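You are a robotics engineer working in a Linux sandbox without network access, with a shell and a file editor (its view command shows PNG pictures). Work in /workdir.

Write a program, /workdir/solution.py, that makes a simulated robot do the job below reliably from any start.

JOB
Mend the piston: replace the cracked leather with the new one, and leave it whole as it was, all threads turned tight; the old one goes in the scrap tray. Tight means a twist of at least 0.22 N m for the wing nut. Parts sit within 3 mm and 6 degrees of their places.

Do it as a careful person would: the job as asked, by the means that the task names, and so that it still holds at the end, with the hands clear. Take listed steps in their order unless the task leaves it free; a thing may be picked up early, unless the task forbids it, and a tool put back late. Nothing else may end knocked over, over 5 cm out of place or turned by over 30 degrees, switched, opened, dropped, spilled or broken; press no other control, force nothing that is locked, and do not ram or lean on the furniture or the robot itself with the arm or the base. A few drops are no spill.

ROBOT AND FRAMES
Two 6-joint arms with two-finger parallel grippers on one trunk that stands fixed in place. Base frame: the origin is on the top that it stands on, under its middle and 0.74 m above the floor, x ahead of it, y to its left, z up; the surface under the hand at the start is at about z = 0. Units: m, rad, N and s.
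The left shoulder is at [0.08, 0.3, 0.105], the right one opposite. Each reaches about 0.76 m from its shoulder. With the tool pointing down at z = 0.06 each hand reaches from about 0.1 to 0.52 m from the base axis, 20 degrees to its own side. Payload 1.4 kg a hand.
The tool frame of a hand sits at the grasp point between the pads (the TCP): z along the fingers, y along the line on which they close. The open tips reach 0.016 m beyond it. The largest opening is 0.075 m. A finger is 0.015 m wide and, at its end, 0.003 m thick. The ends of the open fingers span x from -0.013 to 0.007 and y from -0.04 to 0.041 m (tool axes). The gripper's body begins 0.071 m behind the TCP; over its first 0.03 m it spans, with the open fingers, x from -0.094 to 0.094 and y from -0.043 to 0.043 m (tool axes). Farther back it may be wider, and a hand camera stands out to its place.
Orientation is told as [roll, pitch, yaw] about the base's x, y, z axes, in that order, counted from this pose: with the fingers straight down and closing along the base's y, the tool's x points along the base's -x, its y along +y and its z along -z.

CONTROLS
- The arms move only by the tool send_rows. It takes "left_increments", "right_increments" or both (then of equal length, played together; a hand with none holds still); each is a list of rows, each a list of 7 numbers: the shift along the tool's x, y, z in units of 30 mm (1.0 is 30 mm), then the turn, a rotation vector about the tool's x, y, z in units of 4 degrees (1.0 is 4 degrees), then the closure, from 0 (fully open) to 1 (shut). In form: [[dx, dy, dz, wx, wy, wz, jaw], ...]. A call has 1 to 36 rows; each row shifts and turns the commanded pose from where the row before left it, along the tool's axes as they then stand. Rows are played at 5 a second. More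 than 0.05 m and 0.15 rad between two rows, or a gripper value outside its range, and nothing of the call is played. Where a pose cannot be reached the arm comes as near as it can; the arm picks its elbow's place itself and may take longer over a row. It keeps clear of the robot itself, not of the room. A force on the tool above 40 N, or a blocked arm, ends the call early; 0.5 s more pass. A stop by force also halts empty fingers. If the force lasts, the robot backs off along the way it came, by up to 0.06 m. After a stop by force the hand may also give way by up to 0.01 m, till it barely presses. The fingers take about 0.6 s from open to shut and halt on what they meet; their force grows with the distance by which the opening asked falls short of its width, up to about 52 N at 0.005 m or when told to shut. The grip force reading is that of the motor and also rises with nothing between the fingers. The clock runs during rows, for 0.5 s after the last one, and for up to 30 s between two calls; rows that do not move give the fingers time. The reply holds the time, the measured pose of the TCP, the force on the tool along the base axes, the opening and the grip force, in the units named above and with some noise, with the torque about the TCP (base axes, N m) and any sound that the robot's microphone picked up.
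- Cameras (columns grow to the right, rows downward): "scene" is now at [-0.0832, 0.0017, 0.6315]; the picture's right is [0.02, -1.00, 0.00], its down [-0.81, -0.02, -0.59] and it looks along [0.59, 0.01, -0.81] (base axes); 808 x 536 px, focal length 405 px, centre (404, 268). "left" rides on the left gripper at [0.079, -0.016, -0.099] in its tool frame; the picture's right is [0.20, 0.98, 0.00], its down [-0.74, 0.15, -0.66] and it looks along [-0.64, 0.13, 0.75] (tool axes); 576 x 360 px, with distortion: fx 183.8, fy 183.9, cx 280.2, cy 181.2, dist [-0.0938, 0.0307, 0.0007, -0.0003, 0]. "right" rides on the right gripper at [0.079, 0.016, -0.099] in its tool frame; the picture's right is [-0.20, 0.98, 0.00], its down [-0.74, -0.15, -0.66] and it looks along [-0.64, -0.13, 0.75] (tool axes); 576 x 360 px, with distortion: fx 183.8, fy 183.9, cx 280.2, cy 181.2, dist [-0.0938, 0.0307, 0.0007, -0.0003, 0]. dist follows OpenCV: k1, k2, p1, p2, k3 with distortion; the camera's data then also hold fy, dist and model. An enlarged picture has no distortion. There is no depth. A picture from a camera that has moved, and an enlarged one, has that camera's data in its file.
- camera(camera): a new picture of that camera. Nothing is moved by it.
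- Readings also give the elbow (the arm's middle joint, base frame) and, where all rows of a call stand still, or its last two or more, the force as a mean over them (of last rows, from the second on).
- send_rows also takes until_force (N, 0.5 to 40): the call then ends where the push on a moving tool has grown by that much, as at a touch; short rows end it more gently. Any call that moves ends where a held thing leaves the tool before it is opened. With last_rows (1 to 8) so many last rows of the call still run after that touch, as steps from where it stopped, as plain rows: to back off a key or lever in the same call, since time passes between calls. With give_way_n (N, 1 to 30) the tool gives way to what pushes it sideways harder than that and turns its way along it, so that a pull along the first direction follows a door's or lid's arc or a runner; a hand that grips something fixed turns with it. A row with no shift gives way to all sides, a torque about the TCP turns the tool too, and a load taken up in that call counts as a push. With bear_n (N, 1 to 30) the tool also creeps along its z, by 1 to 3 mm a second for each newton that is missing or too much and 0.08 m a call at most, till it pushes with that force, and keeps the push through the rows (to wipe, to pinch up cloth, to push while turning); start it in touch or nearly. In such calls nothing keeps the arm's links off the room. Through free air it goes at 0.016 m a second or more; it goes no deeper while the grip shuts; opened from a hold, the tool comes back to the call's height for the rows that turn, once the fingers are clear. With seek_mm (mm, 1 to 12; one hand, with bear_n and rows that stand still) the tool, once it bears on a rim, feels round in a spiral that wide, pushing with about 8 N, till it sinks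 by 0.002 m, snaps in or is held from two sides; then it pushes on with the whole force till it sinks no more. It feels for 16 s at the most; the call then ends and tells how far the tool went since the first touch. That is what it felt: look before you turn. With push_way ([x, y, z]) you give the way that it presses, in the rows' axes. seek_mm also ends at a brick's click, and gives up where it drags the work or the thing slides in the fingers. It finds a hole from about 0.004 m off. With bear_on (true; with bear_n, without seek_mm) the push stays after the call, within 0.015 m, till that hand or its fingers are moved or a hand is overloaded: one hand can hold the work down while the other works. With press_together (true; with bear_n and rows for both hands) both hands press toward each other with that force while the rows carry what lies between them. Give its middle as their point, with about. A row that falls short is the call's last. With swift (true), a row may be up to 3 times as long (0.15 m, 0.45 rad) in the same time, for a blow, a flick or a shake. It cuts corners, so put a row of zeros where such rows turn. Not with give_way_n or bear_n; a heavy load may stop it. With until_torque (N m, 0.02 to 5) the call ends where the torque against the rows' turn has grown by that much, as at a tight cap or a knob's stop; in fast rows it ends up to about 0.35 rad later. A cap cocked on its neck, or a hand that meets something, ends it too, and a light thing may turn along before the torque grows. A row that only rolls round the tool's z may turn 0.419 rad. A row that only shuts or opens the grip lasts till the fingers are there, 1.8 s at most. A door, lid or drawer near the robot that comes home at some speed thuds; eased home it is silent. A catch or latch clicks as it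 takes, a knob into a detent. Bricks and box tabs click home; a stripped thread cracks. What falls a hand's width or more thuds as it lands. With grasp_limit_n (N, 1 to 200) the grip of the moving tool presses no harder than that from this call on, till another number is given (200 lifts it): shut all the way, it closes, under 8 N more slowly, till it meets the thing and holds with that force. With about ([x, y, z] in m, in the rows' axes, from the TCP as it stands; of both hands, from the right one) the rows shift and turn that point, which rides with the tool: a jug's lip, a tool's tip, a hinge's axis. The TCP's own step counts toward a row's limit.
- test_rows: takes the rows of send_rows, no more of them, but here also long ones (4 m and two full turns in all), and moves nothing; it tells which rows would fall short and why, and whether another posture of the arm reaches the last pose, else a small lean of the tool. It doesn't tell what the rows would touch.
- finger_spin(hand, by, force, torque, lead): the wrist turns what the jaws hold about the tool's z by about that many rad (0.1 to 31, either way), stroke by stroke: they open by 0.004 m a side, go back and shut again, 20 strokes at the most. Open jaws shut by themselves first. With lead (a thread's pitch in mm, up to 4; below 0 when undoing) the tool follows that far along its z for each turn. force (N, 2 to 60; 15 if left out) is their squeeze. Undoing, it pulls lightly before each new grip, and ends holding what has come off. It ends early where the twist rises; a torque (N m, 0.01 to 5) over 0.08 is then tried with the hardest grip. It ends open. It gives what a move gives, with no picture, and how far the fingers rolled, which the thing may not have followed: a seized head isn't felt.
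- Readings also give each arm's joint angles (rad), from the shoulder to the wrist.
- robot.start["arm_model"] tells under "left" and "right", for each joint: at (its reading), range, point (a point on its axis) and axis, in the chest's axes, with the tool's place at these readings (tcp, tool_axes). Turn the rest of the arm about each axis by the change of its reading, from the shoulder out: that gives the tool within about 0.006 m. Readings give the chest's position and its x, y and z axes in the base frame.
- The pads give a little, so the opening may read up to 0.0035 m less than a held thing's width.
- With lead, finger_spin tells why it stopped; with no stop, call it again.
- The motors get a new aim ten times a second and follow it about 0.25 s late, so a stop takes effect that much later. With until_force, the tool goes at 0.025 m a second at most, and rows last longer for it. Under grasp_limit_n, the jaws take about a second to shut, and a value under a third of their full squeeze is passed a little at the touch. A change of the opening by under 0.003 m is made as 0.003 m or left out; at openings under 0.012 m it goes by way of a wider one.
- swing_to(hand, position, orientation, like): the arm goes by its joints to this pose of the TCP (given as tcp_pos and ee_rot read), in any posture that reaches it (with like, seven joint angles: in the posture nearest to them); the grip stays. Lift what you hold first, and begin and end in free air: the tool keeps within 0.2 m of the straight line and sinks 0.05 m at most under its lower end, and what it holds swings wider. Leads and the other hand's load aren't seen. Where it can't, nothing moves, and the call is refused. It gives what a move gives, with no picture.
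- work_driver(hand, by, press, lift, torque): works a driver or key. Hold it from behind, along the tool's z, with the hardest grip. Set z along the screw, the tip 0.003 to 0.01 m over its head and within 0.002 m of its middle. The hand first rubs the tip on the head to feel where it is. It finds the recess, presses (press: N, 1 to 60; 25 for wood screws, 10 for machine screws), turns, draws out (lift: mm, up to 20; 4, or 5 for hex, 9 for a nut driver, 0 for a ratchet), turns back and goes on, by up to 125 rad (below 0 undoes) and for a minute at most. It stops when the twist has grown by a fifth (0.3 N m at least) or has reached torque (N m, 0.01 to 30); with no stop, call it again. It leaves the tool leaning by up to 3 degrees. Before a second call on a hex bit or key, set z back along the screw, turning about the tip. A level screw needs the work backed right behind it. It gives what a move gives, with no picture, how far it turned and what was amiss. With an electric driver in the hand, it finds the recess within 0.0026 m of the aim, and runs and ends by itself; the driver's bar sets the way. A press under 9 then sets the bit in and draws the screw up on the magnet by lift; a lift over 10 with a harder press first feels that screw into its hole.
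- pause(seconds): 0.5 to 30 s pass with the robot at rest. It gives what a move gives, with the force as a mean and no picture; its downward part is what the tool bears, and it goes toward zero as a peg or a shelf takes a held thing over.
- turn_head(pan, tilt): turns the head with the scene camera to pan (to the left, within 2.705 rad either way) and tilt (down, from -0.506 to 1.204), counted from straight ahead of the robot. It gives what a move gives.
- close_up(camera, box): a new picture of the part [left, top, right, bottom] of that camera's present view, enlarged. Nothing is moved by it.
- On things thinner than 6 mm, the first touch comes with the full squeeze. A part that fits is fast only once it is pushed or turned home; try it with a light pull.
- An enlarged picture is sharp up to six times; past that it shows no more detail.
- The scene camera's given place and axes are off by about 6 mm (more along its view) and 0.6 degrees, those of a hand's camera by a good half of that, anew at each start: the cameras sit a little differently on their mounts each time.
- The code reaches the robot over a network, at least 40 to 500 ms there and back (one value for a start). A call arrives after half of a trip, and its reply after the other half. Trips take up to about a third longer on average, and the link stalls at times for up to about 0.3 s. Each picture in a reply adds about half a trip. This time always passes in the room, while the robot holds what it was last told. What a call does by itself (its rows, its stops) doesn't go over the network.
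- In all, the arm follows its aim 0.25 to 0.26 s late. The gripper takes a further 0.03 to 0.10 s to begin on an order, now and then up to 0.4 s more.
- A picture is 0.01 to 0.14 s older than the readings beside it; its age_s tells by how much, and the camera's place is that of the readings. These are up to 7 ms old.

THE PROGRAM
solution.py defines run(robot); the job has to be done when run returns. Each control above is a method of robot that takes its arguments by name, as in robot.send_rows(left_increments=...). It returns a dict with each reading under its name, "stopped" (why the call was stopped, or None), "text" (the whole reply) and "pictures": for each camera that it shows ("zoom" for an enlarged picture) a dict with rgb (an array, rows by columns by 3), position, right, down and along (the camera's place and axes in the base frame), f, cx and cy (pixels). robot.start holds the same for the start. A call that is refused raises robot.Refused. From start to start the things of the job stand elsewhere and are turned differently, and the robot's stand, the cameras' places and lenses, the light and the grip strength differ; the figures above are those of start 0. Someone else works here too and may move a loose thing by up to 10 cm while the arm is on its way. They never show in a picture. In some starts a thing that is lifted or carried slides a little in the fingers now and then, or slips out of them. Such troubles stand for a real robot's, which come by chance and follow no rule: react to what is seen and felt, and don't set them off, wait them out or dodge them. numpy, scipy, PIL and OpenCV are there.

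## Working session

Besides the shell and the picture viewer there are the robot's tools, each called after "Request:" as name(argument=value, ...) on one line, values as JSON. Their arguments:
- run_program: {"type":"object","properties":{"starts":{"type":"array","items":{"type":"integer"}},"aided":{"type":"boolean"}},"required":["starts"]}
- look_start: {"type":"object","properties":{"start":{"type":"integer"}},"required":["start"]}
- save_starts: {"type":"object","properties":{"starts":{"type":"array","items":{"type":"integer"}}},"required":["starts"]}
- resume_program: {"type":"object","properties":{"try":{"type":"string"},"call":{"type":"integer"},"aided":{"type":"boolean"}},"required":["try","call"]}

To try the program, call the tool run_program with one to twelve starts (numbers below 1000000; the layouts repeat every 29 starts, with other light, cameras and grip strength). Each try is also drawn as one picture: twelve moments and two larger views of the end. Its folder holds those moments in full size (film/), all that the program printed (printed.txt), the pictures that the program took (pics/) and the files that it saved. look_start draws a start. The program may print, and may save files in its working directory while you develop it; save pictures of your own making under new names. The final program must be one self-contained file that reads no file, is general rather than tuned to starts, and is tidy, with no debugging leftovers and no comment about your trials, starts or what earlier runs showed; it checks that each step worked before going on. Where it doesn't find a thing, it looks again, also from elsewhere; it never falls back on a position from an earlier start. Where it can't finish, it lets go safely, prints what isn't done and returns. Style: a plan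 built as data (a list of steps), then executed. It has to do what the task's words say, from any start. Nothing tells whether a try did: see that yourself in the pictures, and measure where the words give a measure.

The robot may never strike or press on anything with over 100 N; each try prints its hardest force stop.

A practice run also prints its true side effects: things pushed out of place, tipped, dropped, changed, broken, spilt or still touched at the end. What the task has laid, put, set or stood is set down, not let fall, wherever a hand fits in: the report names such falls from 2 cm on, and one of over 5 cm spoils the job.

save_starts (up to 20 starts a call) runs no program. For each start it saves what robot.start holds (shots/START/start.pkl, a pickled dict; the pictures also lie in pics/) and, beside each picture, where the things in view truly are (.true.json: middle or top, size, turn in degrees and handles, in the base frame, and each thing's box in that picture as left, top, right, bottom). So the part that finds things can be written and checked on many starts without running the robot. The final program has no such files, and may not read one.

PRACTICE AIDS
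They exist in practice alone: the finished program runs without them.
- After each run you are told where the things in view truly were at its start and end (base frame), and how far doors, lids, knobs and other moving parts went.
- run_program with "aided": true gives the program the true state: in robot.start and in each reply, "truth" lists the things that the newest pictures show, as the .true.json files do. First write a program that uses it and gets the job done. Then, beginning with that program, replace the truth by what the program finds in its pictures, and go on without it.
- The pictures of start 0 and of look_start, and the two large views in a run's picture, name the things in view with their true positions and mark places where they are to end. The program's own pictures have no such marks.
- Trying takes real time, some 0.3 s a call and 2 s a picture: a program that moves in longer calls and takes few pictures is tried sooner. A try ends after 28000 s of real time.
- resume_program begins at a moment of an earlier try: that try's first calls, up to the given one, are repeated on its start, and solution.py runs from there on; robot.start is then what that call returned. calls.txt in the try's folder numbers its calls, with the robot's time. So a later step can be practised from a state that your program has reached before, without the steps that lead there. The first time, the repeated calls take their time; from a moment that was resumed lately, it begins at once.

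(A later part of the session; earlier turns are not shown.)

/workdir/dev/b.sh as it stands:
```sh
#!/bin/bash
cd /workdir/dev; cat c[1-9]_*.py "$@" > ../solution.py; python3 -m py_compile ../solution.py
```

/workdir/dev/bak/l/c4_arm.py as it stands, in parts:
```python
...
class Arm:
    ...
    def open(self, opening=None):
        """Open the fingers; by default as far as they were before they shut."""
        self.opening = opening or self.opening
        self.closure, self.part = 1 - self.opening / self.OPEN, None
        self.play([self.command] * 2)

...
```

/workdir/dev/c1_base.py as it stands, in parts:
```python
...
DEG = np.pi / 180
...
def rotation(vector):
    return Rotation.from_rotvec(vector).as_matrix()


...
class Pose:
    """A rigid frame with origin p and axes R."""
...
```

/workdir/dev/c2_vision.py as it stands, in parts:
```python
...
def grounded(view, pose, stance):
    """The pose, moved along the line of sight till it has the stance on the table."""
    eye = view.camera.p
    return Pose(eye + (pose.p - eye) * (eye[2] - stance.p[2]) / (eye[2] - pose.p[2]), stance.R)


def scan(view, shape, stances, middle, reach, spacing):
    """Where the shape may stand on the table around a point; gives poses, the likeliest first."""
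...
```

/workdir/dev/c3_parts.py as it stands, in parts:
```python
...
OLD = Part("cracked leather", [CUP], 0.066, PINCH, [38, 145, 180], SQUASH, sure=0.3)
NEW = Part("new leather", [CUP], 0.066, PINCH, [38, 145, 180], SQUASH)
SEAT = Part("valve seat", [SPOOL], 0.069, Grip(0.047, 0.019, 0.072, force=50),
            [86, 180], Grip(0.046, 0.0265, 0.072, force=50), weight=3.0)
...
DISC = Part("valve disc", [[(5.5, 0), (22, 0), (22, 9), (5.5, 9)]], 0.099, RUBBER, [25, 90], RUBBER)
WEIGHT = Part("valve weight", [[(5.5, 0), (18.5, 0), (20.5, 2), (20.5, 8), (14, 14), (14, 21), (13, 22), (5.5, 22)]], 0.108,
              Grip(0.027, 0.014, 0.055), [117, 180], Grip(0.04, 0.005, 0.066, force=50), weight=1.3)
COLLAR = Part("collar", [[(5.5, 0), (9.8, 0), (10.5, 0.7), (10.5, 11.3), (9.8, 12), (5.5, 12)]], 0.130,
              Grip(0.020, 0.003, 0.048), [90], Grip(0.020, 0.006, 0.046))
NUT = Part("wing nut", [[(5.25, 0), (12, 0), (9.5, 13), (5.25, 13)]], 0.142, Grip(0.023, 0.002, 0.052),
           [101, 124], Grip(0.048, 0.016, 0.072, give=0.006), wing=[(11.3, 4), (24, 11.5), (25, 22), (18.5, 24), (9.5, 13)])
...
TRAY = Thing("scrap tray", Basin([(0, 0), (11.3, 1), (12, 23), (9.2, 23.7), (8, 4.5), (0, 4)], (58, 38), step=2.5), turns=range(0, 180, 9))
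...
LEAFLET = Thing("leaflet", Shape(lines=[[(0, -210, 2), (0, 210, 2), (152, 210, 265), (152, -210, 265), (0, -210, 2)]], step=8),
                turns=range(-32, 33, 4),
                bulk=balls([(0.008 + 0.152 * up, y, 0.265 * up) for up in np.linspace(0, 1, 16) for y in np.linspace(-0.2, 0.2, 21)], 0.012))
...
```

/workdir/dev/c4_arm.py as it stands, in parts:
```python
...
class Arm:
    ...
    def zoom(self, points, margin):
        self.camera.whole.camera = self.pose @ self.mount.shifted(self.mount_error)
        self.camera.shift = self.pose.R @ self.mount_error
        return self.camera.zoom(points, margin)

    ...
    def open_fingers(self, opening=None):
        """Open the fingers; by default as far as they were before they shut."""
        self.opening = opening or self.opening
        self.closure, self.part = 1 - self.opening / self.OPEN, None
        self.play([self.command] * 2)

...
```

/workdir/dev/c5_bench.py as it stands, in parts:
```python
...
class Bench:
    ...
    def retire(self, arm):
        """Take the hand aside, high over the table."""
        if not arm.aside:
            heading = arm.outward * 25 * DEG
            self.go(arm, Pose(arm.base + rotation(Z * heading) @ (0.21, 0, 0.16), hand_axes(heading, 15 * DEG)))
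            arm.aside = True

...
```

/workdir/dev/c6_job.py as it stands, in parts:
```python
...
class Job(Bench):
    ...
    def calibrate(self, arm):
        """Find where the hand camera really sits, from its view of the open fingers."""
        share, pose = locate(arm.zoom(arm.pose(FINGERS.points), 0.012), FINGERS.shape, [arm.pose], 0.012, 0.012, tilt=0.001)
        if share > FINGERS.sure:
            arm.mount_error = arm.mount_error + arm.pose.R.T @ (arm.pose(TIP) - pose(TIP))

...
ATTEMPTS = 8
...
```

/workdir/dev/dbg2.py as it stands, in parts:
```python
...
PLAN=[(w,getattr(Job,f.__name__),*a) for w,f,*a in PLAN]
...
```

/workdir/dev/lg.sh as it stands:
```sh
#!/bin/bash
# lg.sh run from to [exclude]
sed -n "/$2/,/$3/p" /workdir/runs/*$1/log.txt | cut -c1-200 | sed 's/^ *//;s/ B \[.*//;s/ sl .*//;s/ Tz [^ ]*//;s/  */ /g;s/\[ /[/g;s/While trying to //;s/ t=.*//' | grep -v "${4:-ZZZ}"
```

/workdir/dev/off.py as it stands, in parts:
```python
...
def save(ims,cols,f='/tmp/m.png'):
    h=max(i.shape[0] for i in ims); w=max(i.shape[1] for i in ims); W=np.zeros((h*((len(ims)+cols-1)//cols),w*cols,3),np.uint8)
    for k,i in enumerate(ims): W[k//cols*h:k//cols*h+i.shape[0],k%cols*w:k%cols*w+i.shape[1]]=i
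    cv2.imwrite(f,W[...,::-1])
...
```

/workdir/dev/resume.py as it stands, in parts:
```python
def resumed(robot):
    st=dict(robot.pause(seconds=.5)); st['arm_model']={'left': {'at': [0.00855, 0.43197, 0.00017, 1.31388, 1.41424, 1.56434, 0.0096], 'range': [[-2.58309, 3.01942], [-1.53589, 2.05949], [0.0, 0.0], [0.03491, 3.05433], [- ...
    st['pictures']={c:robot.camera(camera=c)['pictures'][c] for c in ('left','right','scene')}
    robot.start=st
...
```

Request:
run_program(starts=[252,253,254,255,256,257,258,259,260,261,262,263])

```text
start 252: the program ran to its end; ended at 1467 s after 724 calls; force stops 0; side effects: none; picture: runs/063_start252/film.png
truly, at the start (base frame, m): new leather middle [0.403, 0.113, 0.008], turned -90.0 degrees; brass valve seat middle [0.29, 0.15, 0.084], turned -90.0 degrees; red valve disc middle [0.29, 0.15, 0.104], turned -90.0 degrees; iron valve weight middle [0.29, 0.15, 0.119], turned -90.0 degrees; steel collar middle [0.29, 0.15, 0.136], turned -90.0 degrees; wing nut middle [0.29, 0.15, 0.154], turned -90.0 degrees; cracked leather middle [0.29, 0.15, 0.073], turned -90.0 degrees; scrap top [0.37, -0.1, 0.004], turned -90.0 degrees; piston leaflet middle [0.575, 0.299, 0.133], turned -96.0 degrees; scrap tray middle [0.37, -0.1, 0.012], turned -90.0 degrees; seedling pot middle [0.65, -0.44, 0.043], turned 0.0 degrees
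truly, at the end (base frame, m): 
The piston is mended.

start 253: the program ran to its end; ended at 1269 s after 690 calls; force stops 0; side effects: none; picture: runs/063_start253/film.png
truly, at the start (base frame, m): new leather middle [0.337, 0.26, 0.008], turned -95.0 degrees; brass valve seat middle [0.29, 0.15, 0.084], turned -90.0 degrees; red valve disc middle [0.29, 0.15, 0.104], turned -90.0 degrees; iron valve weight middle [0.29, 0.15, 0.119], turned -90.0 degrees; steel collar middle [0.29, 0.15, 0.136], turned -90.0 degrees; wing nut middle [0.29, 0.15, 0.154], turned -90.0 degrees; cracked leather middle [0.29, 0.15, 0.073], turned -90.0 degrees; scrap top [0.37, -0.1, 0.004], turned -90.0 degrees; piston leaflet middle [0.526, 0.266, 0.133], turned -94.0 degrees; scrap tray middle [0.37, -0.1, 0.012], turned -90.0 degrees; seedling pot middle [0.65, -0.44, 0.043], turned 0.0 degrees
truly, at the end (base frame, m): 
The piston is mended.

start 254: the program ran to its end; ended at 1483 s after 748 calls; force stops 0; side effects: none; picture: runs/063_start254/film.png
truly, at the start (base frame, m): new leather middle [0.222, -0.007, 0.008], turned 17.0 degrees; brass valve seat middle [0.29, 0.15, 0.084], turned -90.0 degrees; red valve disc middle [0.29, 0.15, 0.104], turned -90.0 degrees; iron valve weight middle [0.29, 0.15, 0.119], turned -90.0 degrees; steel collar middle [0.29, 0.15, 0.136], turned -90.0 degrees; wing nut middle [0.29, 0.15, 0.154], turned -90.0 degrees; cracked leather middle [0.29, 0.15, 0.073], turned -90.0 degrees; scrap top [0.37, -0.1, 0.004], turned -90.0 degrees; piston leaflet middle [0.571, 0.193, 0.133], turned -91.0 degrees; scrap tray middle [0.37, -0.1, 0.012], turned -90.0 degrees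; seedling pot middle [0.65, -0.44, 0.043], turned 0.0 degrees
truly, at the end (base frame, m): 
While trying to unscrew the wing nut and set it aside: the fingers did not close on the part.
While trying to fit the valve seat: the valve seat slipped from the fingers.
While trying to fit the valve seat: the valve seat is not where it was expected.
The piston is mended.

start 255: the program ran to its end; ended at 1264 s after 686 calls; force stops 0; side effects: none; picture: runs/063_start255/film.png
truly, at the start (base frame, m): new leather middle [0.145, -0.003, 0.008], turned 90.0 degrees; brass valve seat middle [0.29, 0.15, 0.084], turned -90.0 degrees; red valve disc middle [0.29, 0.15, 0.104], turned -90.0 degrees; iron valve weight middle [0.29, 0.15, 0.119], turned -90.0 degrees; steel collar middle [0.29, 0.15, 0.136], turned -90.0 degrees; wing nut middle [0.29, 0.15, 0.154], turned -90.0 degrees; cracked leather middle [0.29, 0.15, 0.073], turned -90.0 degrees; scrap top [0.37, -0.1, 0.004], turned -90.0 degrees; piston leaflet middle [0.475, 0.319, 0.133], turned -100.0 degrees; scrap tray middle [0.37, -0.1, 0.012], turned -90.0 degrees; seedling pot middle [0.65, -0.44, 0.043], turned 0.0 degrees
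truly, at the end (base frame, m): 
While trying to pull the cracked leather off the valve seat: stopped in row 5 (left hand): the held thing left the tool; the commanded pose is now the measured one.
While trying to start the wing nut on its thread: the wing nut slipped from the fingers.
The piston is mended.

start 256: the program ran to its end; ended at 1370 s after 751 calls; force stops 1, the hardest at 40 N; side effects: none; picture: runs/063_start256/film.png
truly, at the start (base frame, m): new leather middle [0.385, 0.075, 0.008], turned -143.0 degrees; brass valve seat middle [0.29, 0.15, 0.084], turned -90.0 degrees; red valve disc middle [0.29, 0.15, 0.104], turned -90.0 degrees; iron valve weight middle [0.29, 0.15, 0.119], turned -90.0 degrees; steel collar middle [0.29, 0.15, 0.136], turned -90.0 degrees; wing nut middle [0.29, 0.15, 0.154], turned -90.0 degrees; cracked leather middle [0.29, 0.15, 0.073], turned -90.0 degrees; scrap top [0.37, -0.1, 0.004], turned -90.0 degrees; piston leaflet middle [0.586, 0.2, 0.133], turned -85.0 degrees; scrap tray middle [0.37, -0.1, 0.012], turned -90.0 degrees; seedling pot middle [0.65, -0.44, 0.043], turned 0.0 degrees
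truly, at the end (base frame, m): new leather middle [0.29, 0.151, 0.074], turned -105.0 degrees; brass valve seat middle [0.29, 0.151, 0.085], turned -6.0 degrees; red valve disc middle [0.29, 0.151, 0.104], turned -41.0 degrees; iron valve weight middle [0.29, 0.151, 0.119], turned -71.0 degrees; steel collar middle [0.29, 0.15, 0.136], turned 0.0 degrees; wing nut middle [0.29, 0.15, 0.154], turned -116.0 degrees; cracked leather middle [0.37, -0.099, 0.012], turned 70.0 degrees; scrap top [0.37, -0.1, 0.004], turned -90.0 degrees; scrap tray middle [0.37, -0.1, 0.012], turned -90.0 degrees; piston leaflet middle [0.586, 0.2, 0.133], turned -85.0 degrees; seedling pot middle [0.65, -0.44, 0.043], turned 0.0 degrees
While trying to fit the valve seat: the valve seat slipped from the fingers.
While trying to fit the valve weight: the valve weight slipped from the fingers.
While trying to fit the valve weight: stopped in row 1 (left hand): the force on the tool passed its limit at 40 N (the readings are from after the stop); the commanded pose is now the measured one.
The piston is mended.

start 257: the program ran to its end; ended at 1226 s after 672 calls; force stops 0; side effects: none; picture: runs/063_start257/film.png
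truly, at the start (base frame, m): new leather middle [0.232, 0.008, 0.008], turned -173.0 degrees; brass valve seat middle [0.29, 0.15, 0.084], turned -90.0 degrees; red valve disc middle [0.29, 0.15, 0.104], turned -90.0 degrees; iron valve weight middle [0.29, 0.15, 0.119], turned -90.0 degrees; steel collar middle [0.29, 0.15, 0.136], turned -90.0 degrees; wing nut middle [0.29, 0.15, 0.154], turned -90.0 degrees; cracked leather middle [0.29, 0.15, 0.073], turned -90.0 degrees; scrap top [0.37, -0.1, 0.004], turned -90.0 degrees; piston leaflet middle [0.588, 0.242, 0.133], turned -97.0 degrees; scrap tray middle [0.37, -0.1, 0.012], turned -90.0 degrees; seedling pot middle [0.65, -0.44, 0.043], turned 0.0 degrees
truly, at the end (base frame, m): new leather middle [0.29, 0.15, 0.074], turned 153.0 degrees; brass valve seat middle [0.29, 0.15, 0.085], turned -89.0 degrees; red valve disc middle [0.29, 0.15, 0.104], turned 0.0 degrees; iron valve weight middle [0.29, 0.151, 0.119], turned -90.0 degrees; steel collar middle [0.291, 0.15, 0.136], turned -45.0 degrees; wing nut middle [0.29, 0.15, 0.154], turned -98.0 degrees; cracked leather middle [0.37, -0.104, 0.012], turned 53.0 degrees; scrap top [0.37, -0.1, 0.004], turned -90.0 degrees; scrap tray middle [0.37, -0.1, 0.012], turned -90.0 degrees; piston leaflet middle [0.588, 0.242, 0.133], turned -97.0 degrees; seedling pot middle [0.65, -0.44, 0.043], turned 0.0 degrees
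The piston is mended.

start 258: the program ran to its end; ended at 1357 s after 733 calls; force stops 0; side effects: none; picture: runs/063_start258/film.png
truly, at the start (base frame, m): new leather middle [0.116, -0.086, 0.008], turned 56.0 degrees; brass valve seat middle [0.24, 0.15, 0.084], turned -90.0 degrees; red valve disc middle [0.24, 0.15, 0.104], turned -90.0 degrees; iron valve weight middle [0.24, 0.15, 0.119], turned -90.0 degrees; wing nut middle [0.24, 0.15, 0.154], turned -90.0 degrees; cracked leather middle [0.24, 0.15, 0.073], turned -90.0 degrees; scrap top [0.32, -0.1, 0.004], turned -90.0 degrees; piston leaflet middle [0.533, 0.179, 0.133], turned -83.0 degrees; scrap tray middle [0.32, -0.1, 0.012], turned -90.0 degrees; seedling pot middle [0.6, -0.44, 0.043], turned 0.0 degrees
truly, at the end (base frame, m): new leather middle [0.24, 0.15, 0.074], turned -169.0 degrees; brass valve seat middle [0.24, 0.15, 0.085], turned 0.0 degrees; red valve disc middle [0.241, 0.15, 0.104], turned -1.0 degrees; iron valve weight middle [0.24, 0.15, 0.119], turned -93.0 degrees; steel collar middle [0.241, 0.15, 0.136], turned -92.0 degrees; wing nut middle [0.24, 0.15, 0.154], turned 67.0 degrees; cracked leather middle [0.319, -0.104, 0.012], turned 44.0 degrees; scrap top [0.32, -0.1, 0.004], turned -90.0 degrees; scrap tray middle [0.32, -0.1, 0.012], turned -90.0 degrees; piston leaflet middle [0.533, 0.179, 0.133], turned -83.0 degrees; seedling pot middle [0.6, -0.44, 0.043], turned 0.0 degrees
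While trying to start the wing nut on its thread: the wing nut is not where it was expected.
The piston is mended.

start 259: the program ran to its end; ended at 1727 s after 796 calls; force stops 0; side effects: none; picture: runs/063_start259/film.png
truly, at the start (base frame, m): new leather middle [0.225, 0.016, 0.008], turned 101.0 degrees; brass valve seat middle [0.29, 0.15, 0.084], turned -90.0 degrees; red valve disc middle [0.29, 0.15, 0.104], turned -90.0 degrees; iron valve weight middle [0.29, 0.15, 0.119], turned -90.0 degrees; wing nut middle [0.29, 0.15, 0.154], turned -90.0 degrees; cracked leather middle [0.29, 0.15, 0.073], turned -90.0 degrees; scrap top [0.37, -0.1, 0.004], turned -90.0 degrees; piston leaflet middle [0.558, 0.296, 0.133], turned -103.0 degrees; scrap tray middle [0.37, -0.1, 0.012], turned -90.0 degrees; seedling pot middle [0.65, -0.44, 0.043], turned 0.0 degrees
truly, at the end (base frame, m): new leather middle [0.29, 0.15, 0.074], turned 56.0 degrees; brass valve seat middle [0.29, 0.149, 0.085], turned -1.0 degrees; red valve disc middle [0.291, 0.15, 0.104], turned 13.0 degrees; iron valve weight middle [0.291, 0.15, 0.119], turned -91.0 degrees; steel collar middle [0.291, 0.15, 0.136], turned -3.0 degrees; wing nut middle [0.29, 0.15, 0.154], turned 80.0 degrees; cracked leather middle [0.371, -0.104, 0.012], turned 52.0 degrees; scrap top [0.37, -0.1, 0.004], turned -90.0 degrees; piston leaflet middle [0.558, 0.296, 0.133], turned -103.0 degrees; scrap tray middle [0.37, -0.1, 0.012], turned -90.0 degrees; seedling pot middle [0.65, -0.44, 0.043], turned 0.0 degrees
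While trying to set the valve disc aside: stopped in row 20 (left hand): the held thing left the tool; the commanded pose is now the measured one.
While trying to start the wing nut on its thread: the wing nut slipped from the fingers.
While trying to start the wing nut on its thread: no free way for the arm.
While trying to start the wing nut on its thread: the wing nut is not seen in the hand.
While trying to start the wing nut on its thread: the wing nut slipped from the fingers.
The piston is mended.

start 260: the program ran to its end; ended at 1260 s after 735 calls; force stops 0; side effects: none; picture: runs/063_start260/film.png
truly, at the start (base frame, m): new leather middle [0.151, 0.089, 0.008], turned 153.0 degrees; brass valve seat middle [0.29, 0.15, 0.084], turned -90.0 degrees; red valve disc middle [0.29, 0.15, 0.104], turned -90.0 degrees; iron valve weight middle [0.29, 0.15, 0.119], turned -90.0 degrees; steel collar middle [0.29, 0.15, 0.136], turned -90.0 degrees; wing nut middle [0.29, 0.15, 0.154], turned -90.0 degrees; cracked leather middle [0.29, 0.15, 0.073], turned -90.0 degrees; scrap top [0.37, -0.1, 0.004], turned -90.0 degrees; piston leaflet middle [0.526, 0.202, 0.133], turned -89.0 degrees; scrap tray middle [0.37, -0.1, 0.012], turned -90.0 degrees; seedling pot middle [0.65, -0.44, 0.043], turned 0.0 degrees
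truly, at the end (base frame, m): 
While trying to set the collar aside: the collar slipped from the fingers.
While trying to take the hands clear: the hand met something.
The piston is mended.

start 261: the program ran to its end; ended at 1259 s after 712 calls; force stops 0; side effects: none; picture: runs/063_start261/film.png
truly, at the start (base frame, m): new leather middle [0.374, 0.094, 0.008], turned -98.0 degrees; brass valve seat middle [0.29, 0.15, 0.084], turned -90.0 degrees; red valve disc middle [0.29, 0.15, 0.104], turned -90.0 degrees; iron valve weight middle [0.29, 0.15, 0.119], turned -90.0 degrees; steel collar middle [0.29, 0.15, 0.136], turned -90.0 degrees; wing nut middle [0.29, 0.15, 0.154], turned -90.0 degrees; cracked leather middle [0.29, 0.15, 0.073], turned -90.0 degrees; scrap top [0.37, -0.1, 0.004], turned -90.0 degrees; piston leaflet middle [0.614, 0.278, 0.133], turned -91.0 degrees; scrap tray middle [0.37, -0.1, 0.012], turned -90.0 degrees; seedling pot middle [0.65, -0.44, 0.043], turned 0.0 degrees
truly, at the end (base frame, m): new leather middle [0.29, 0.149, 0.074], turned -23.0 degrees; brass valve seat middle [0.29, 0.149, 0.085], turned 1.0 degrees; red valve disc middle [0.291, 0.15, 0.104], turned -89.0 degrees; iron valve weight middle [0.29, 0.15, 0.119], turned -89.0 degrees; steel collar middle [0.289, 0.15, 0.136], turned -43.0 degrees; wing nut middle [0.29, 0.15, 0.154], turned -98.0 degrees; cracked leather middle [0.374, -0.095, 0.012], turned 48.0 degrees; scrap top [0.37, -0.1, 0.004], turned -90.0 degrees; scrap tray middle [0.37, -0.1, 0.012], turned -90.0 degrees; piston leaflet middle [0.614, 0.278, 0.133], turned -91.0 degrees; seedling pot middle [0.65, -0.44, 0.043], turned 0.0 degrees
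While trying to fit the collar: the collar is not where it was expected.
The piston is mended.

start 262: the program ran to its end; ended at 1453 s after 689 calls; force stops 0; side effects: none; picture: runs/063_start262/film.png
truly, at the start (base frame, m): new leather middle [0.393, 0.1, 0.008], turned 24.0 degrees; brass valve seat middle [0.29, 0.15, 0.084], turned -90.0 degrees; red valve disc middle [0.29, 0.15, 0.104], turned -90.0 degrees; iron valve weight middle [0.29, 0.15, 0.119], turned -90.0 degrees; steel collar middle [0.29, 0.15, 0.136], turned -90.0 degrees; wing nut middle [0.29, 0.15, 0.154], turned -90.0 degrees; cracked leather middle [0.29, 0.15, 0.073], turned -90.0 degrees; scrap top [0.37, -0.1, 0.004], turned -90.0 degrees; piston leaflet middle [0.56, 0.275, 0.133], turned -89.0 degrees; scrap tray middle [0.37, -0.1, 0.012], turned -90.0 degrees; seedling pot middle [0.65, -0.44, 0.043], turned 0.0 degrees
truly, at the end (base frame, m): new leather middle [0.291, 0.15, 0.074], turned 65.0 degrees; brass valve seat middle [0.29, 0.149, 0.085], turned 0.0 degrees; red valve disc middle [0.291, 0.15, 0.104], turned -76.0 degrees; iron valve weight middle [0.291, 0.15, 0.119], turned -89.0 degrees; steel collar middle [0.289, 0.15, 0.136], turned 1.0 degrees; wing nut middle [0.29, 0.15, 0.154], turned -102.0 degrees; cracked leather middle [0.369, -0.099, 0.012], turned 58.0 degrees; scrap top [0.37, -0.1, 0.004], turned -90.0 degrees; piston leaflet middle [0.56, 0.275, 0.133], turned -89.0 degrees; scrap tray middle [0.37, -0.1, 0.012], turned -90.0 degrees; seedling pot middle [0.65, -0.44, 0.043], turned 0.0 degrees
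The piston is mended.

start 263: the program ran to its end; ended at 1332 s after 689 calls; force stops 0; side effects: none; picture: runs/063_start263/film.png
truly, at the start (base frame, m): new leather middle [0.162, 0.165, 0.008], turned -50.0 degrees; brass valve seat middle [0.29, 0.15, 0.084], turned -90.0 degrees; red valve disc middle [0.29, 0.15, 0.104], turned -90.0 degrees; iron valve weight middle [0.29, 0.15, 0.119], turned -90.0 degrees; steel collar middle [0.29, 0.15, 0.136], turned -90.0 degrees; wing nut middle [0.29, 0.15, 0.154], turned -90.0 degrees; cracked leather middle [0.29, 0.15, 0.073], turned -90.0 degrees; scrap top [0.37, -0.1, 0.004], turned -90.0 degrees; piston leaflet middle [0.575, 0.19, 0.133], turned -98.0 degrees; scrap tray middle [0.37, -0.1, 0.012], turned -90.0 degrees; seedling pot middle [0.65, -0.44, 0.043], turned 0.0 degrees
truly, at the end (base frame, m): 
The piston is mended.
```

```bash
cd /workdir/runs; python3 - <<'E'
from PIL import Image, ImageDraw
ims=[]
for s in (252,253,254,255,260,263):
    im=Image.open(f'/workdir/runs/063_start{s}/film.png').convert('RGB').crop((170,700,450,894)).resize((520,360),Image.LANCZOS)
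    ImageDraw.Draw(im).text((4,4),str(s),fill=(255,255,0)); ims.append(im)
m=Image.new('RGB',(1560,720))
for k,im in enumerate(ims): m.paste(im,(k%3*520,k//3*360))
m.save('/tmp/m.png')
E
tail -8 063_start260/calls.txt
```

```text
728 1244.2 s send_rows
729 1245.8 s send_rows
730 1247.6 s send_rows
731 1252.0 s send_rows
732 1252.0 s close_up
733 1252.6 s close_up
734 1258.8 s send_rows
735 1260.2 s send_rows
```

View /tmp/m.png

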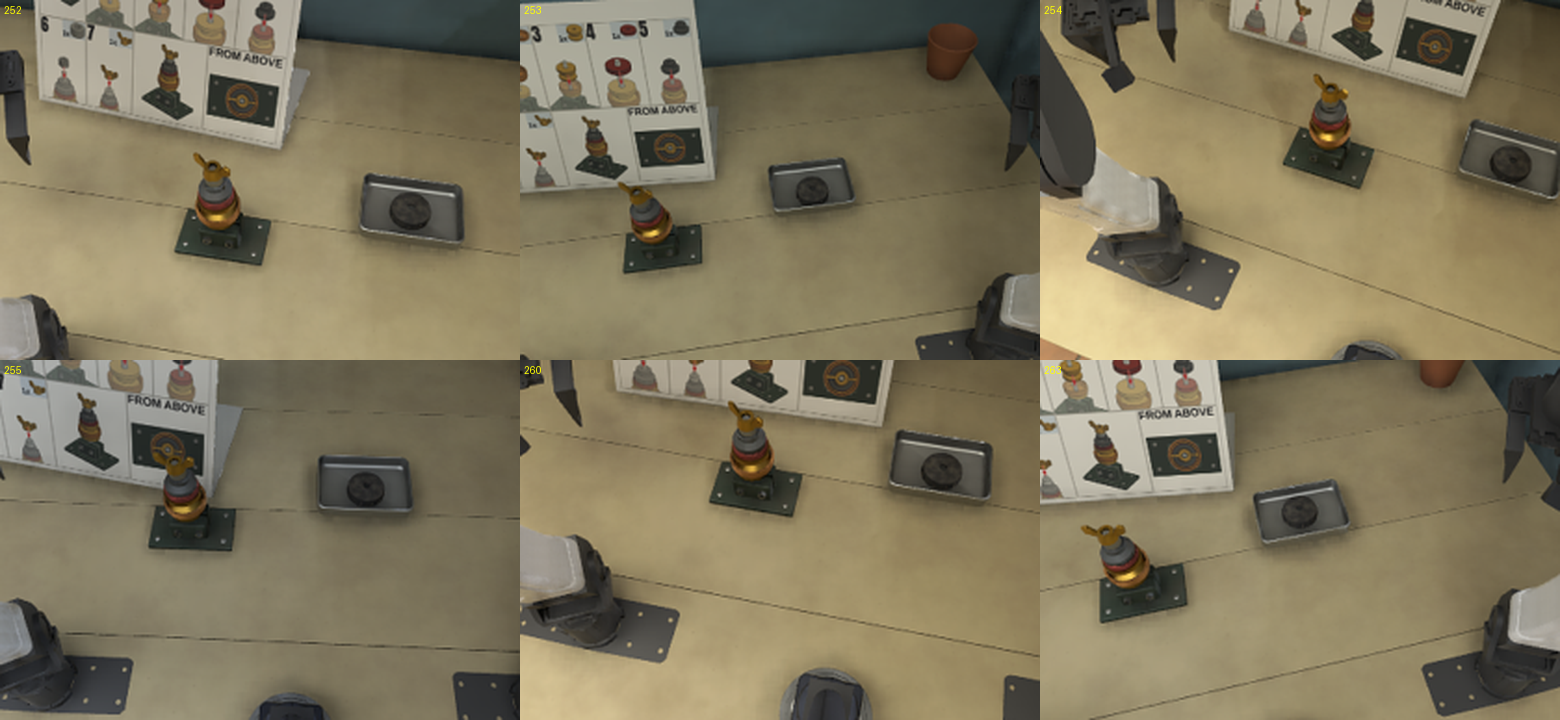

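Request:
run_program(starts=[264,265,266,267,268])

```text
start 264: the program ran to its end; ended at 1481 s after 687 calls; force stops 0; side effects: none; picture: runs/064_start264/film.png
truly, at the start (base frame, m): new leather middle [0.155, 0.144, 0.008], turned 155.0 degrees; brass valve seat middle [0.29, 0.15, 0.084], turned -90.0 degrees; red valve disc middle [0.29, 0.15, 0.104], turned -90.0 degrees; iron valve weight middle [0.29, 0.15, 0.119], turned -90.0 degrees; steel collar middle [0.29, 0.15, 0.136], turned -90.0 degrees; wing nut middle [0.29, 0.15, 0.154], turned -90.0 degrees; cracked leather middle [0.29, 0.15, 0.073], turned -90.0 degrees; scrap top [0.293, -0.107, 0.004], turned 172.0 degrees; piston leaflet middle [0.564, 0.289, 0.133], turned -83.0 degrees; scrap tray middle [0.293, -0.107, 0.012], turned 172.0 degrees; seedling pot middle [0.65, -0.44, 0.043], turned 0.0 degrees
truly, at the end (base frame, m): new leather middle [0.29, 0.149, 0.074], turned 131.0 degrees; brass valve seat middle [0.291, 0.15, 0.085], turned -90.0 degrees; red valve disc middle [0.291, 0.15, 0.104], turned -1.0 degrees; iron valve weight middle [0.291, 0.15, 0.119], turned -91.0 degrees; steel collar middle [0.291, 0.15, 0.136], turned -90.0 degrees; wing nut middle [0.29, 0.15, 0.154], turned -106.0 degrees; cracked leather middle [0.293, -0.114, 0.012], turned 150.0 degrees; scrap top [0.294, -0.107, 0.004], turned 172.0 degrees; piston leaflet middle [0.564, 0.289, 0.133], turned -83.0 degrees; scrap tray middle [0.294, -0.107, 0.012], turned 172.0 degrees; seedling pot middle [0.65, -0.44, 0.043], turned 0.0 degrees
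The piston is mended.

start 265: the program ran to its end; ended at 1570 s after 833 calls; force stops 0; side effects: none; picture: runs/064_start265/film.png
truly, at the start (base frame, m): new leather middle [0.172, 0.151, 0.008], turned 138.0 degrees; brass valve seat middle [0.29, 0.15, 0.084], turned -90.0 degrees; red valve disc middle [0.29, 0.15, 0.104], turned -90.0 degrees; iron valve weight middle [0.29, 0.15, 0.119], turned -90.0 degrees; steel collar middle [0.29, 0.15, 0.136], turned -90.0 degrees; wing nut middle [0.29, 0.15, 0.154], turned -90.0 degrees; cracked leather middle [0.29, 0.15, 0.073], turned -90.0 degrees; scrap top [0.37, -0.1, 0.004], turned -90.0 degrees; piston leaflet middle [0.571, 0.173, 0.133], turned -96.0 degrees; scrap tray middle [0.37, -0.1, 0.012], turned -90.0 degrees; seedling pot middle [0.65, -0.44, 0.043], turned 0.0 degrees
truly, at the end (base frame, m): new leather middle [0.29, 0.149, 0.074], turned 106.0 degrees; brass valve seat middle [0.291, 0.15, 0.085], turned -93.0 degrees; red valve disc middle [0.29, 0.149, 0.104], turned -3.0 degrees; iron valve weight middle [0.29, 0.15, 0.119], turned -46.0 degrees; steel collar middle [0.29, 0.149, 0.136], turned -93.0 degrees; wing nut middle [0.29, 0.15, 0.154], turned -106.0 degrees; cracked leather middle [0.371, -0.106, 0.012], turned 68.0 degrees; scrap top [0.37, -0.1, 0.004], turned -90.0 degrees; scrap tray middle [0.37, -0.1, 0.012], turned -90.0 degrees; piston leaflet middle [0.576, 0.172, 0.133], turned -95.0 degrees; seedling pot middle [0.65, -0.44, 0.043], turned 0.0 degrees
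While trying to start the wing nut on its thread: the wing nut is not where it was expected.
While trying to start the wing nut on its thread: the wing nut slipped from the fingers.
The piston is mended.

start 266: the program ran to its end; ended at 648 s after 292 calls; force stops 0; side effects: none; picture: runs/064_start266/film.png
truly, at the start (base frame, m): new leather middle [0.255, 0.073, 0.008], turned 143.0 degrees; brass valve seat middle [0.29, -0.05, 0.084], turned -90.0 degrees; red valve disc middle [0.29, -0.05, 0.104], turned -90.0 degrees; iron valve weight middle [0.29, -0.05, 0.119], turned -90.0 degrees; steel collar middle [0.29, -0.05, 0.136], turned -90.0 degrees; wing nut middle [0.29, -0.05, 0.154], turned -90.0 degrees; cracked leather middle [0.29, -0.05, 0.073], turned -90.0 degrees; scrap top [0.25, -0.314, 0.004], turned -135.0 degrees; scrap tray middle [0.25, -0.314, 0.012], turned -135.0 degrees; piston leaflet middle [0.559, -0.028, 0.133], turned -84.0 degrees; seedling pot middle [0.65, -0.64, 0.043], turned 0.0 degrees
truly, at the end (base frame, m): new leather middle [0.255, 0.073, 0.008], turned 143.0 degrees; brass valve seat middle [0.32, -0.443, 0.015], turned -167.0 degrees; red valve disc middle [0.158, -0.482, 0.005], turned 111.0 degrees; iron valve weight middle [0.401, -0.342, 0.011], turned -145.0 degrees; steel collar middle [0.359, -0.198, 0.006], turned -165.0 degrees; wing nut middle [0.158, -0.075, 0.012], turned -111.0 degrees; cracked leather middle [0.29, -0.05, 0.074], turned -99.0 degrees; scrap top [0.25, -0.314, 0.004], turned -135.0 degrees; scrap tray middle [0.25, -0.314, 0.012], turned -135.0 degrees
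While trying to pull the cracked leather off the valve seat: the valve seat in the cracked leather slipped from the fingers.
While trying to put the cracked leather in the scrap tray: the hand met something.
While trying to put the cracked leather in the scrap tray: the hand met something.
While trying to put the cracked leather in the scrap tray: the hand met something.
While trying to put the cracked leather in the scrap tray: the hand met something.
While trying to put the cracked leather in the scrap tray: the hand met something.
While trying to put the cracked leather in the scrap tray: the hand met something.
While trying to put the cracked leather in the scrap tray: the hand met something.
While trying to put the cracked leather in the scrap tray: the hand met something.
Not done: put the cracked leather in the scrap tray; fit the new leather; fit the valve seat; fit the valve disc; fit the valve weight; fit the collar; start the wing nut on its thread; turn the wing nut tight; take the hands clear.

start 267: the program ran to its end; ended at 1331 s after 693 calls; force stops 0; side effects: none; picture: runs/064_start267/film.png
truly, at the start (base frame, m): new leather middle [0.141, 0.081, 0.008], turned -128.0 degrees; brass valve seat middle [0.29, 0.15, 0.084], turned -90.0 degrees; red valve disc middle [0.29, 0.15, 0.104], turned -90.0 degrees; iron valve weight middle [0.29, 0.15, 0.119], turned -90.0 degrees; steel collar middle [0.29, 0.15, 0.136], turned -90.0 degrees; wing nut middle [0.29, 0.15, 0.154], turned -90.0 degrees; cracked leather middle [0.29, 0.15, 0.073], turned -90.0 degrees; scrap top [0.283, -0.094, 0.004], turned -90.0 degrees; piston leaflet middle [0.594, 0.235, 0.133], turned -90.0 degrees; scrap tray middle [0.283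, -0.094, 0.012], turned -90.0 degrees; seedling pot middle [0.65, -0.44, 0.043], turned 0.0 degrees
truly, at the end (base frame, m): new leather middle [0.29, 0.149, 0.074], turned -63.0 degrees; brass valve seat middle [0.29, 0.149, 0.085], turned -1.0 degrees; red valve disc middle [0.29, 0.15, 0.104], turned -92.0 degrees; iron valve weight middle [0.291, 0.149, 0.119], turned -93.0 degrees; steel collar middle [0.291, 0.15, 0.136], turned -2.0 degrees; wing nut middle [0.29, 0.15, 0.154], turned -110.0 degrees; cracked leather middle [0.285, -0.095, 0.012], turned 56.0 degrees; scrap top [0.283, -0.094, 0.004], turned -90.0 degrees; scrap tray middle [0.283, -0.094, 0.012], turned -90.0 degrees; piston leaflet middle [0.594, 0.235, 0.133], turned -90.0 degrees; seedling pot middle [0.65, -0.44, 0.043], turned 0.0 degrees
The piston is mended.

start 268: the program ran to its end; ended at 1325 s after 691 calls; force stops 0; side effects: none; picture: runs/064_start268/film.png
truly, at the start (base frame, m): new leather middle [0.19, 0.122, 0.008], turned 153.0 degrees; brass valve seat middle [0.29, 0.15, 0.084], turned -90.0 degrees; red valve disc middle [0.29, 0.15, 0.104], turned -90.0 degrees; iron valve weight middle [0.29, 0.15, 0.119], turned -90.0 degrees; steel collar middle [0.29, 0.15, 0.136], turned -90.0 degrees; wing nut middle [0.29, 0.15, 0.154], turned -90.0 degrees; cracked leather middle [0.29, 0.15, 0.073], turned -90.0 degrees; scrap top [0.298, -0.054, 0.004], turned -7.0 degrees; piston leaflet middle [0.539, 0.209, 0.133], turned -89.0 degrees; scrap tray middle [0.298, -0.054, 0.012], turned -7.0 degrees; seedling pot middle [0.65, -0.44, 0.043], turned 0.0 degrees
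truly, at the end (base frame, m): new leather middle [0.29, 0.15, 0.074], turned -156.0 degrees; brass valve seat middle [0.291, 0.15, 0.085], turned -90.0 degrees; red valve disc middle [0.291, 0.15, 0.104], turned -90.0 degrees; iron valve weight middle [0.29, 0.15, 0.119], turned -90.0 degrees; steel collar middle [0.291, 0.15, 0.136], turned -1.0 degrees; wing nut middle [0.29, 0.15, 0.154], turned -110.0 degrees; cracked leather middle [0.297, -0.051, 0.012], turned 138.0 degrees; scrap top [0.298, -0.054, 0.004], turned -7.0 degrees; piston leaflet middle [0.539, 0.209, 0.133], turned -89.0 degrees; scrap tray middle [0.298, -0.054, 0.012], turned -7.0 degrees; seedling pot middle [0.65, -0.44, 0.043], turned 0.0 degrees
While trying to fit the new leather: the new leather is not where it was expected.
The piston is mended.
```

View /workdir/runs/064_start266/film.png

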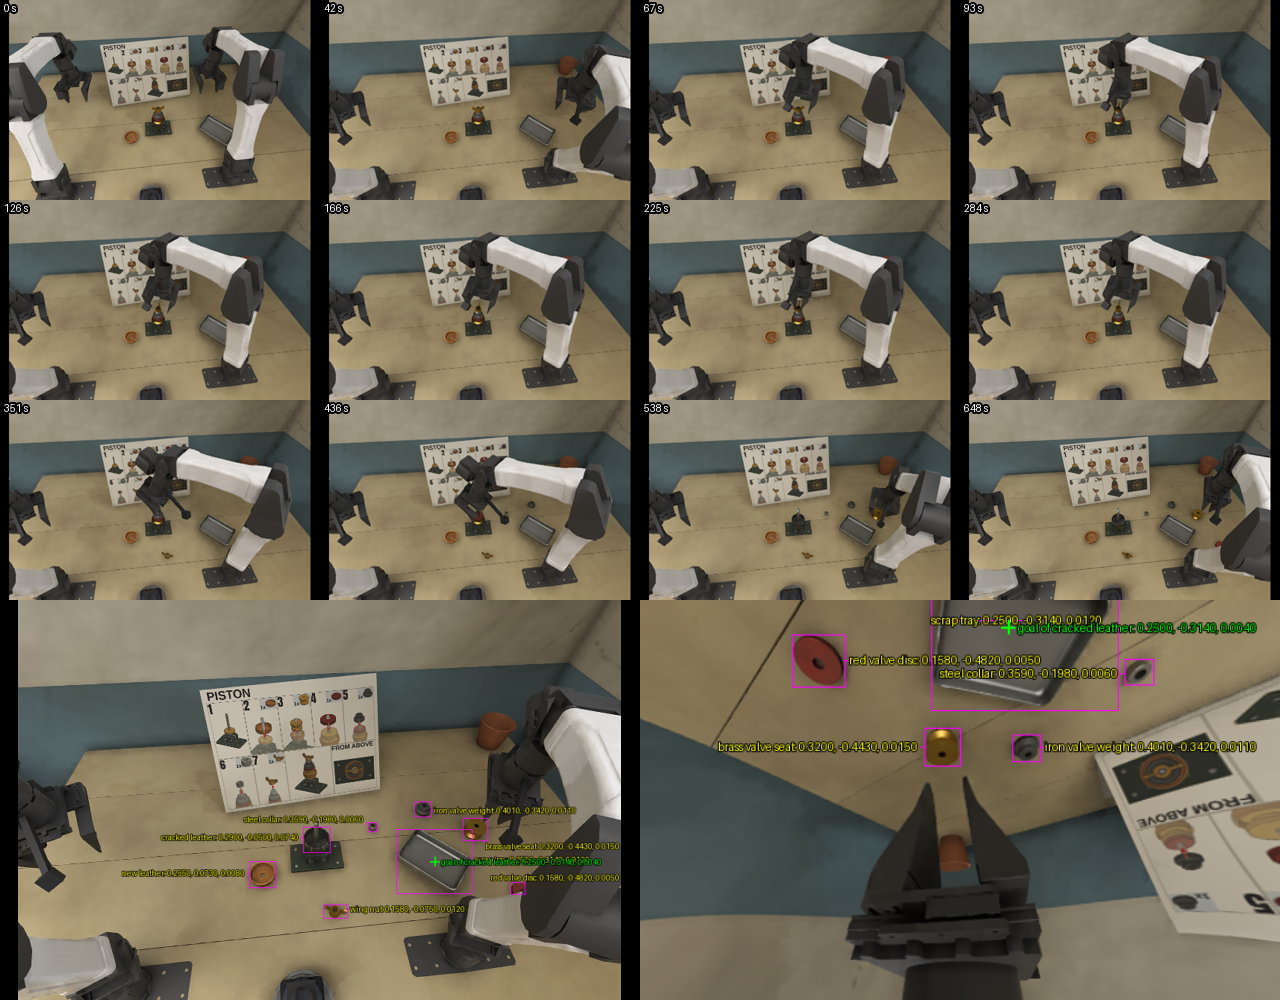

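```bash
cd /workdir/runs; awk '$1>=200' 064_start266/calls.txt | awk '{printf "%s %s %s; ", $1,$2,substr($4,1,2)}'; echo; ls 064_start266/pics/*zoom.png | wc -l; cat ../dev/inj.py
```

```text
200 465.2 se; 201 466.3 se; 202 467.6 se; 203 469.4 se; 204 469.6 cl; 205 471.0 se; 206 477.4 se; 207 477.7 cl; 208 481.1 se; 209 481.3 cl; 210 482.8 se; 211 483.1 cl; 212 484.6 se; 213 484.8 cl; 214 487.2 se; 215 488.3 se; 216 493.0 se; 217 494.5 se; 218 495.4 sw; 219 497.0 se; 220 497.2 cl; 221 497.8 cl; 222 499.7 se; 223 501.4 se; 224 501.6 cl; 225 505.0 se; 226 505.2 cl; 227 506.9 se; 228 507.1 cl; 229 508.8 se; 230 509.0 cl; 231 511.0 se; 232 512.1 se; 233 517.9 se; 234 518.1 cl; 235 525.5 se; 236 525.7 cl; 237 528.0 se; 238 529.2 se; 239 530.3 se; 240 531.4 se; 241 532.5 se; 242 533.6 se; 243 534.8 se; 244 535.9 se; 245 537.0 se; 246 538.3 se; 247 540.4 se; 248 540.6 cl; 249 547.7 se; 250 547.9 cl; 251 548.5 cl; 252 550.6 se; 253 552.1 se; 254 552.4 cl; 255 556.0 se; 256 559.2 se; 257 560.3 se; 258 562.6 se; 259 562.8 cl; 260 566.5 se; 261 569.6 se; 262 570.8 se; 263 573.1 se; 264 573.3 cl; 265 577.1 se; 266 580.5 se; 267 581.6 se; 268 584.7 se; 269 585.0 cl; 270 588.7 se; 271 591.8 se; 272 592.9 se; 273 597.0 se; 274 597.3 cl; 275 601.0 se; 276 604.4 se; 277 605.5 se; 278 609.7 se; 279 609.9 cl; 280 613.6 se; 281 616.7 se; 282 617.9 se; 283 623.1 se; 284 623.3 cl; 285 627.0 se; 286 629.2 se; 287 630.3 se; 288 636.3 se; 289 636.5 cl; 290 640.2 se; 291 643.3 se; 292 648.1 se; 
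79


# ======== development only: fingers that lose their part on the rod
_done=set()
def _lose(job,arm,key,up):
    _done.add(key); part=arm.part; force=part.grip.force
    arm.open_fingers(); arm.part=part
    if up:
        arm.part=None
        arm.move(arm.pose.shifted(job.rod.axis*(ROD_TOP-0.008-job.height_of(Pose(arm.pose(TIP))))))
    arm.part=None; arm.closure=1.0; arm.play([arm.command]*2,grasp_limit_n=force); arm.part=part
    log('   injected gap %.1f'%(arm.gap*1e3))
    raise Stopped('injected loss')
_seize=Job.seize
def seize(self,arm,part,pose,grip):
    _seize(self,arm,part,pose,grip)
    if part in self.stack and (part,'off') not in _done:
        self.stack.remove(part); _lose(self,arm,(part,'off'),True)
Job.seize=seize
_enter=Job.enter
def enter(self,heading):
    h=_enter(self,heading); arm=self.main; part=arm.part
    if part in (SEAT,DISC,WEIGHT) and (part,'on') not in _done:
        arm.move(arm.placing(self.rod.raised(ROD_TOP-0.010-part.grip.tips-0.004),heading)); _lose(self,arm,(part,'on'),False)
    return h
Job.enter=enter
```

```bash
cd /workdir/dev; cat > h3.py <<'E'

_whole=run
def run(robot):
    resumed(robot)
    def setup(job):
        job.helper,job.main=job.arms
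        for pose in scan(job.head.whole, LEAFLET.shape, LEAFLET.stances, (0.45, 0), (0.15, 0.42), 0.06)[:1]:
            job.places[LEAFLET] = grounded(job.head.whole, pose, Pose(R=pose.R))
        job.rod=Pose((.29,-.05,0)); job.stack=[]; job.joined=False
        for t,p in {NEW:(.255,.073),SEAT:(.32,-.443),DISC:(.158,-.482),WEIGHT:(.401,-.342),COLLAR:(.359,-.198),NUT:(.158,-.075)}.items():
            job.places[t]=Pose((*p,0)); job.hints[t]=np.array([*p,0])
        job.places[TRAY]=Pose((.25,-.314,0),rotation(Z*-135*DEG)); job.hints[OLD]=job.rod.p
        for a in job.arms: a.open_fingers(.075); job.retire(a); job.calibrate(a)
    global ATTEMPTS; ATTEMPTS=3
    PLAN[:]=[('setup',setup)]+[PLAN[k] for k in (7,)]+PLAN[-1:]; _whole(robot)
E
./b.sh dbg2.py resume.py h3.py
```

```text
(no output)
```

Request:
resume_program(try="064_start266", call=248)

```text
start 266: the program ran to its end; ended at 601 s after 29 calls; force stops 0; side effects: none; picture: runs/065_start266/film.png
truly, at the start (base frame, m): new leather middle [0.255, 0.073, 0.008], turned 143.0 degrees; brass valve seat middle [0.29, -0.05, 0.084], turned -90.0 degrees; red valve disc middle [0.29, -0.05, 0.104], turned -90.0 degrees; iron valve weight middle [0.29, -0.05, 0.119], turned -90.0 degrees; steel collar middle [0.29, -0.05, 0.136], turned -90.0 degrees; wing nut middle [0.29, -0.05, 0.154], turned -90.0 degrees; cracked leather middle [0.29, -0.05, 0.073], turned -90.0 degrees; scrap top [0.25, -0.314, 0.004], turned -135.0 degrees; scrap tray middle [0.25, -0.314, 0.012], turned -135.0 degrees; piston leaflet middle [0.559, -0.028, 0.133], turned -84.0 degrees; seedling pot middle [0.65, -0.64, 0.043], turned 0.0 degrees
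truly, at the end (base frame, m): new leather middle [0.255, 0.073, 0.008], turned 143.0 degrees; brass valve seat middle [0.32, -0.443, 0.015], turned -167.0 degrees; red valve disc middle [0.158, -0.482, 0.005], turned 111.0 degrees; iron valve weight middle [0.401, -0.342, 0.011], turned -145.0 degrees; steel collar middle [0.359, -0.198, 0.006], turned -165.0 degrees; wing nut middle [0.158, -0.075, 0.012], turned -111.0 degrees; cracked leather middle [0.29, -0.05, 0.074], turned -99.0 degrees; scrap top [0.25, -0.314, 0.004], turned -135.0 degrees; scrap tray middle [0.25, -0.314, 0.012], turned -135.0 degrees
While trying to put the cracked leather in the scrap tray: the hand met something.
While trying to put the cracked leather in the scrap tray: the hand met something.
While trying to put the cracked leather in the scrap tray: the hand met something.
Not done: put the cracked leather in the scrap tray; take the hands clear.
```

```bash
cd /workdir/dev; ./lg.sh 065_start266 "> scrap" "> withdraw" '^> go' | head -34; python3 - <<'E'
import glob,json
from PIL import Image, ImageDraw
fs=sorted(glob.glob('/workdir/runs/064_start266/pics/*zoom.png'))
ims=[]
for f in fs[-18:-6]:
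    im=Image.open(f).convert('RGB').resize((400,250)); ImageDraw.Draw(im).text((4,4),f[-12:-9],fill=(255,255,0)); ims.append(im)
m=Image.new('RGB',(1600,750))
for k,im in enumerate(ims): m.paste(im,(k%4*400,k//4*250))
m.save('/tmp/m.png')
E
```

```text
> scrap
mv r 20 P[288 -52 193] err [-1.9 1.6 -1.2] 1.1 F [-1.3 -1.8 -1.2] gap 74.9
see 002 rod1 0.71 at [292.9 -51.8 151.1] d [2.9 -1.8 -0.9] ax [1.5 -0.4]
see 003 rod1 0.70 at [292.5 -52.1 151.5] d [-0.4 -0.2 0.4] ax [-0.2 -0.1]
see 003 old 0.70 at [288.3 -53.2 67.4] d [-2.2 -1.9 1.9] ax [0.3 0.2]
> lift_off cracked leather
mv r 3 P[292 -55 192] err [-0.3 -1. -0.1] 0.4 F [-1.9 -1.1 -1.1] gap 23.8
see 004 rod2 0.80 at [291.8 -54.2 153.8] d [-0.8 -2.1 2.4] ax [0.7 0.9]
!!! put the cracked leather in the scrap tray: the hand met something.
> recover
mv r 11 P[300 -59 191] err [-2.6 -0.1 1.2] 0.8 F [-0.9 -1. -1.5] gap 23.8
> scrap
> lift_off cracked leather
mv r 7 P[291 -56 195] err [-1.5 -0.9 1.5] 0.6 F [-1.7 -1.7 -2. ] gap 23.8
see 005 rod2 0.81 at [291.5 -53. 154. ] d [-0.3 1.1 0.2] ax [-0.4 -0.2]
!!! put the cracked leather in the scrap tray: the hand met something.
> recover
mv r 10 P[296 -61 191] err [-0.4 0.1 -0.4] 0.8 F [-1.8 -0.5 -0.9] gap 23.8
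> scrap
> lift_off cracked leather
mv r 7 P[291 -56 195] err [-0.7 -0.6 -0.2] 0.3 F [-1.2 -2. -1.4] gap 23.8
see 006 rod2 0.81 at [289.9 -52.9 153.8] d [-1.6 0.2 -0.3] ax [0.4 0.6]
!!! put the cracked leather in the scrap tray: the hand met something.
> recover
mv r 5 P[296 -65 191] err [1. 1. -0.] 0.6 F [-0.9 -0.8 -1.2] gap 23.8
> withdraw
```

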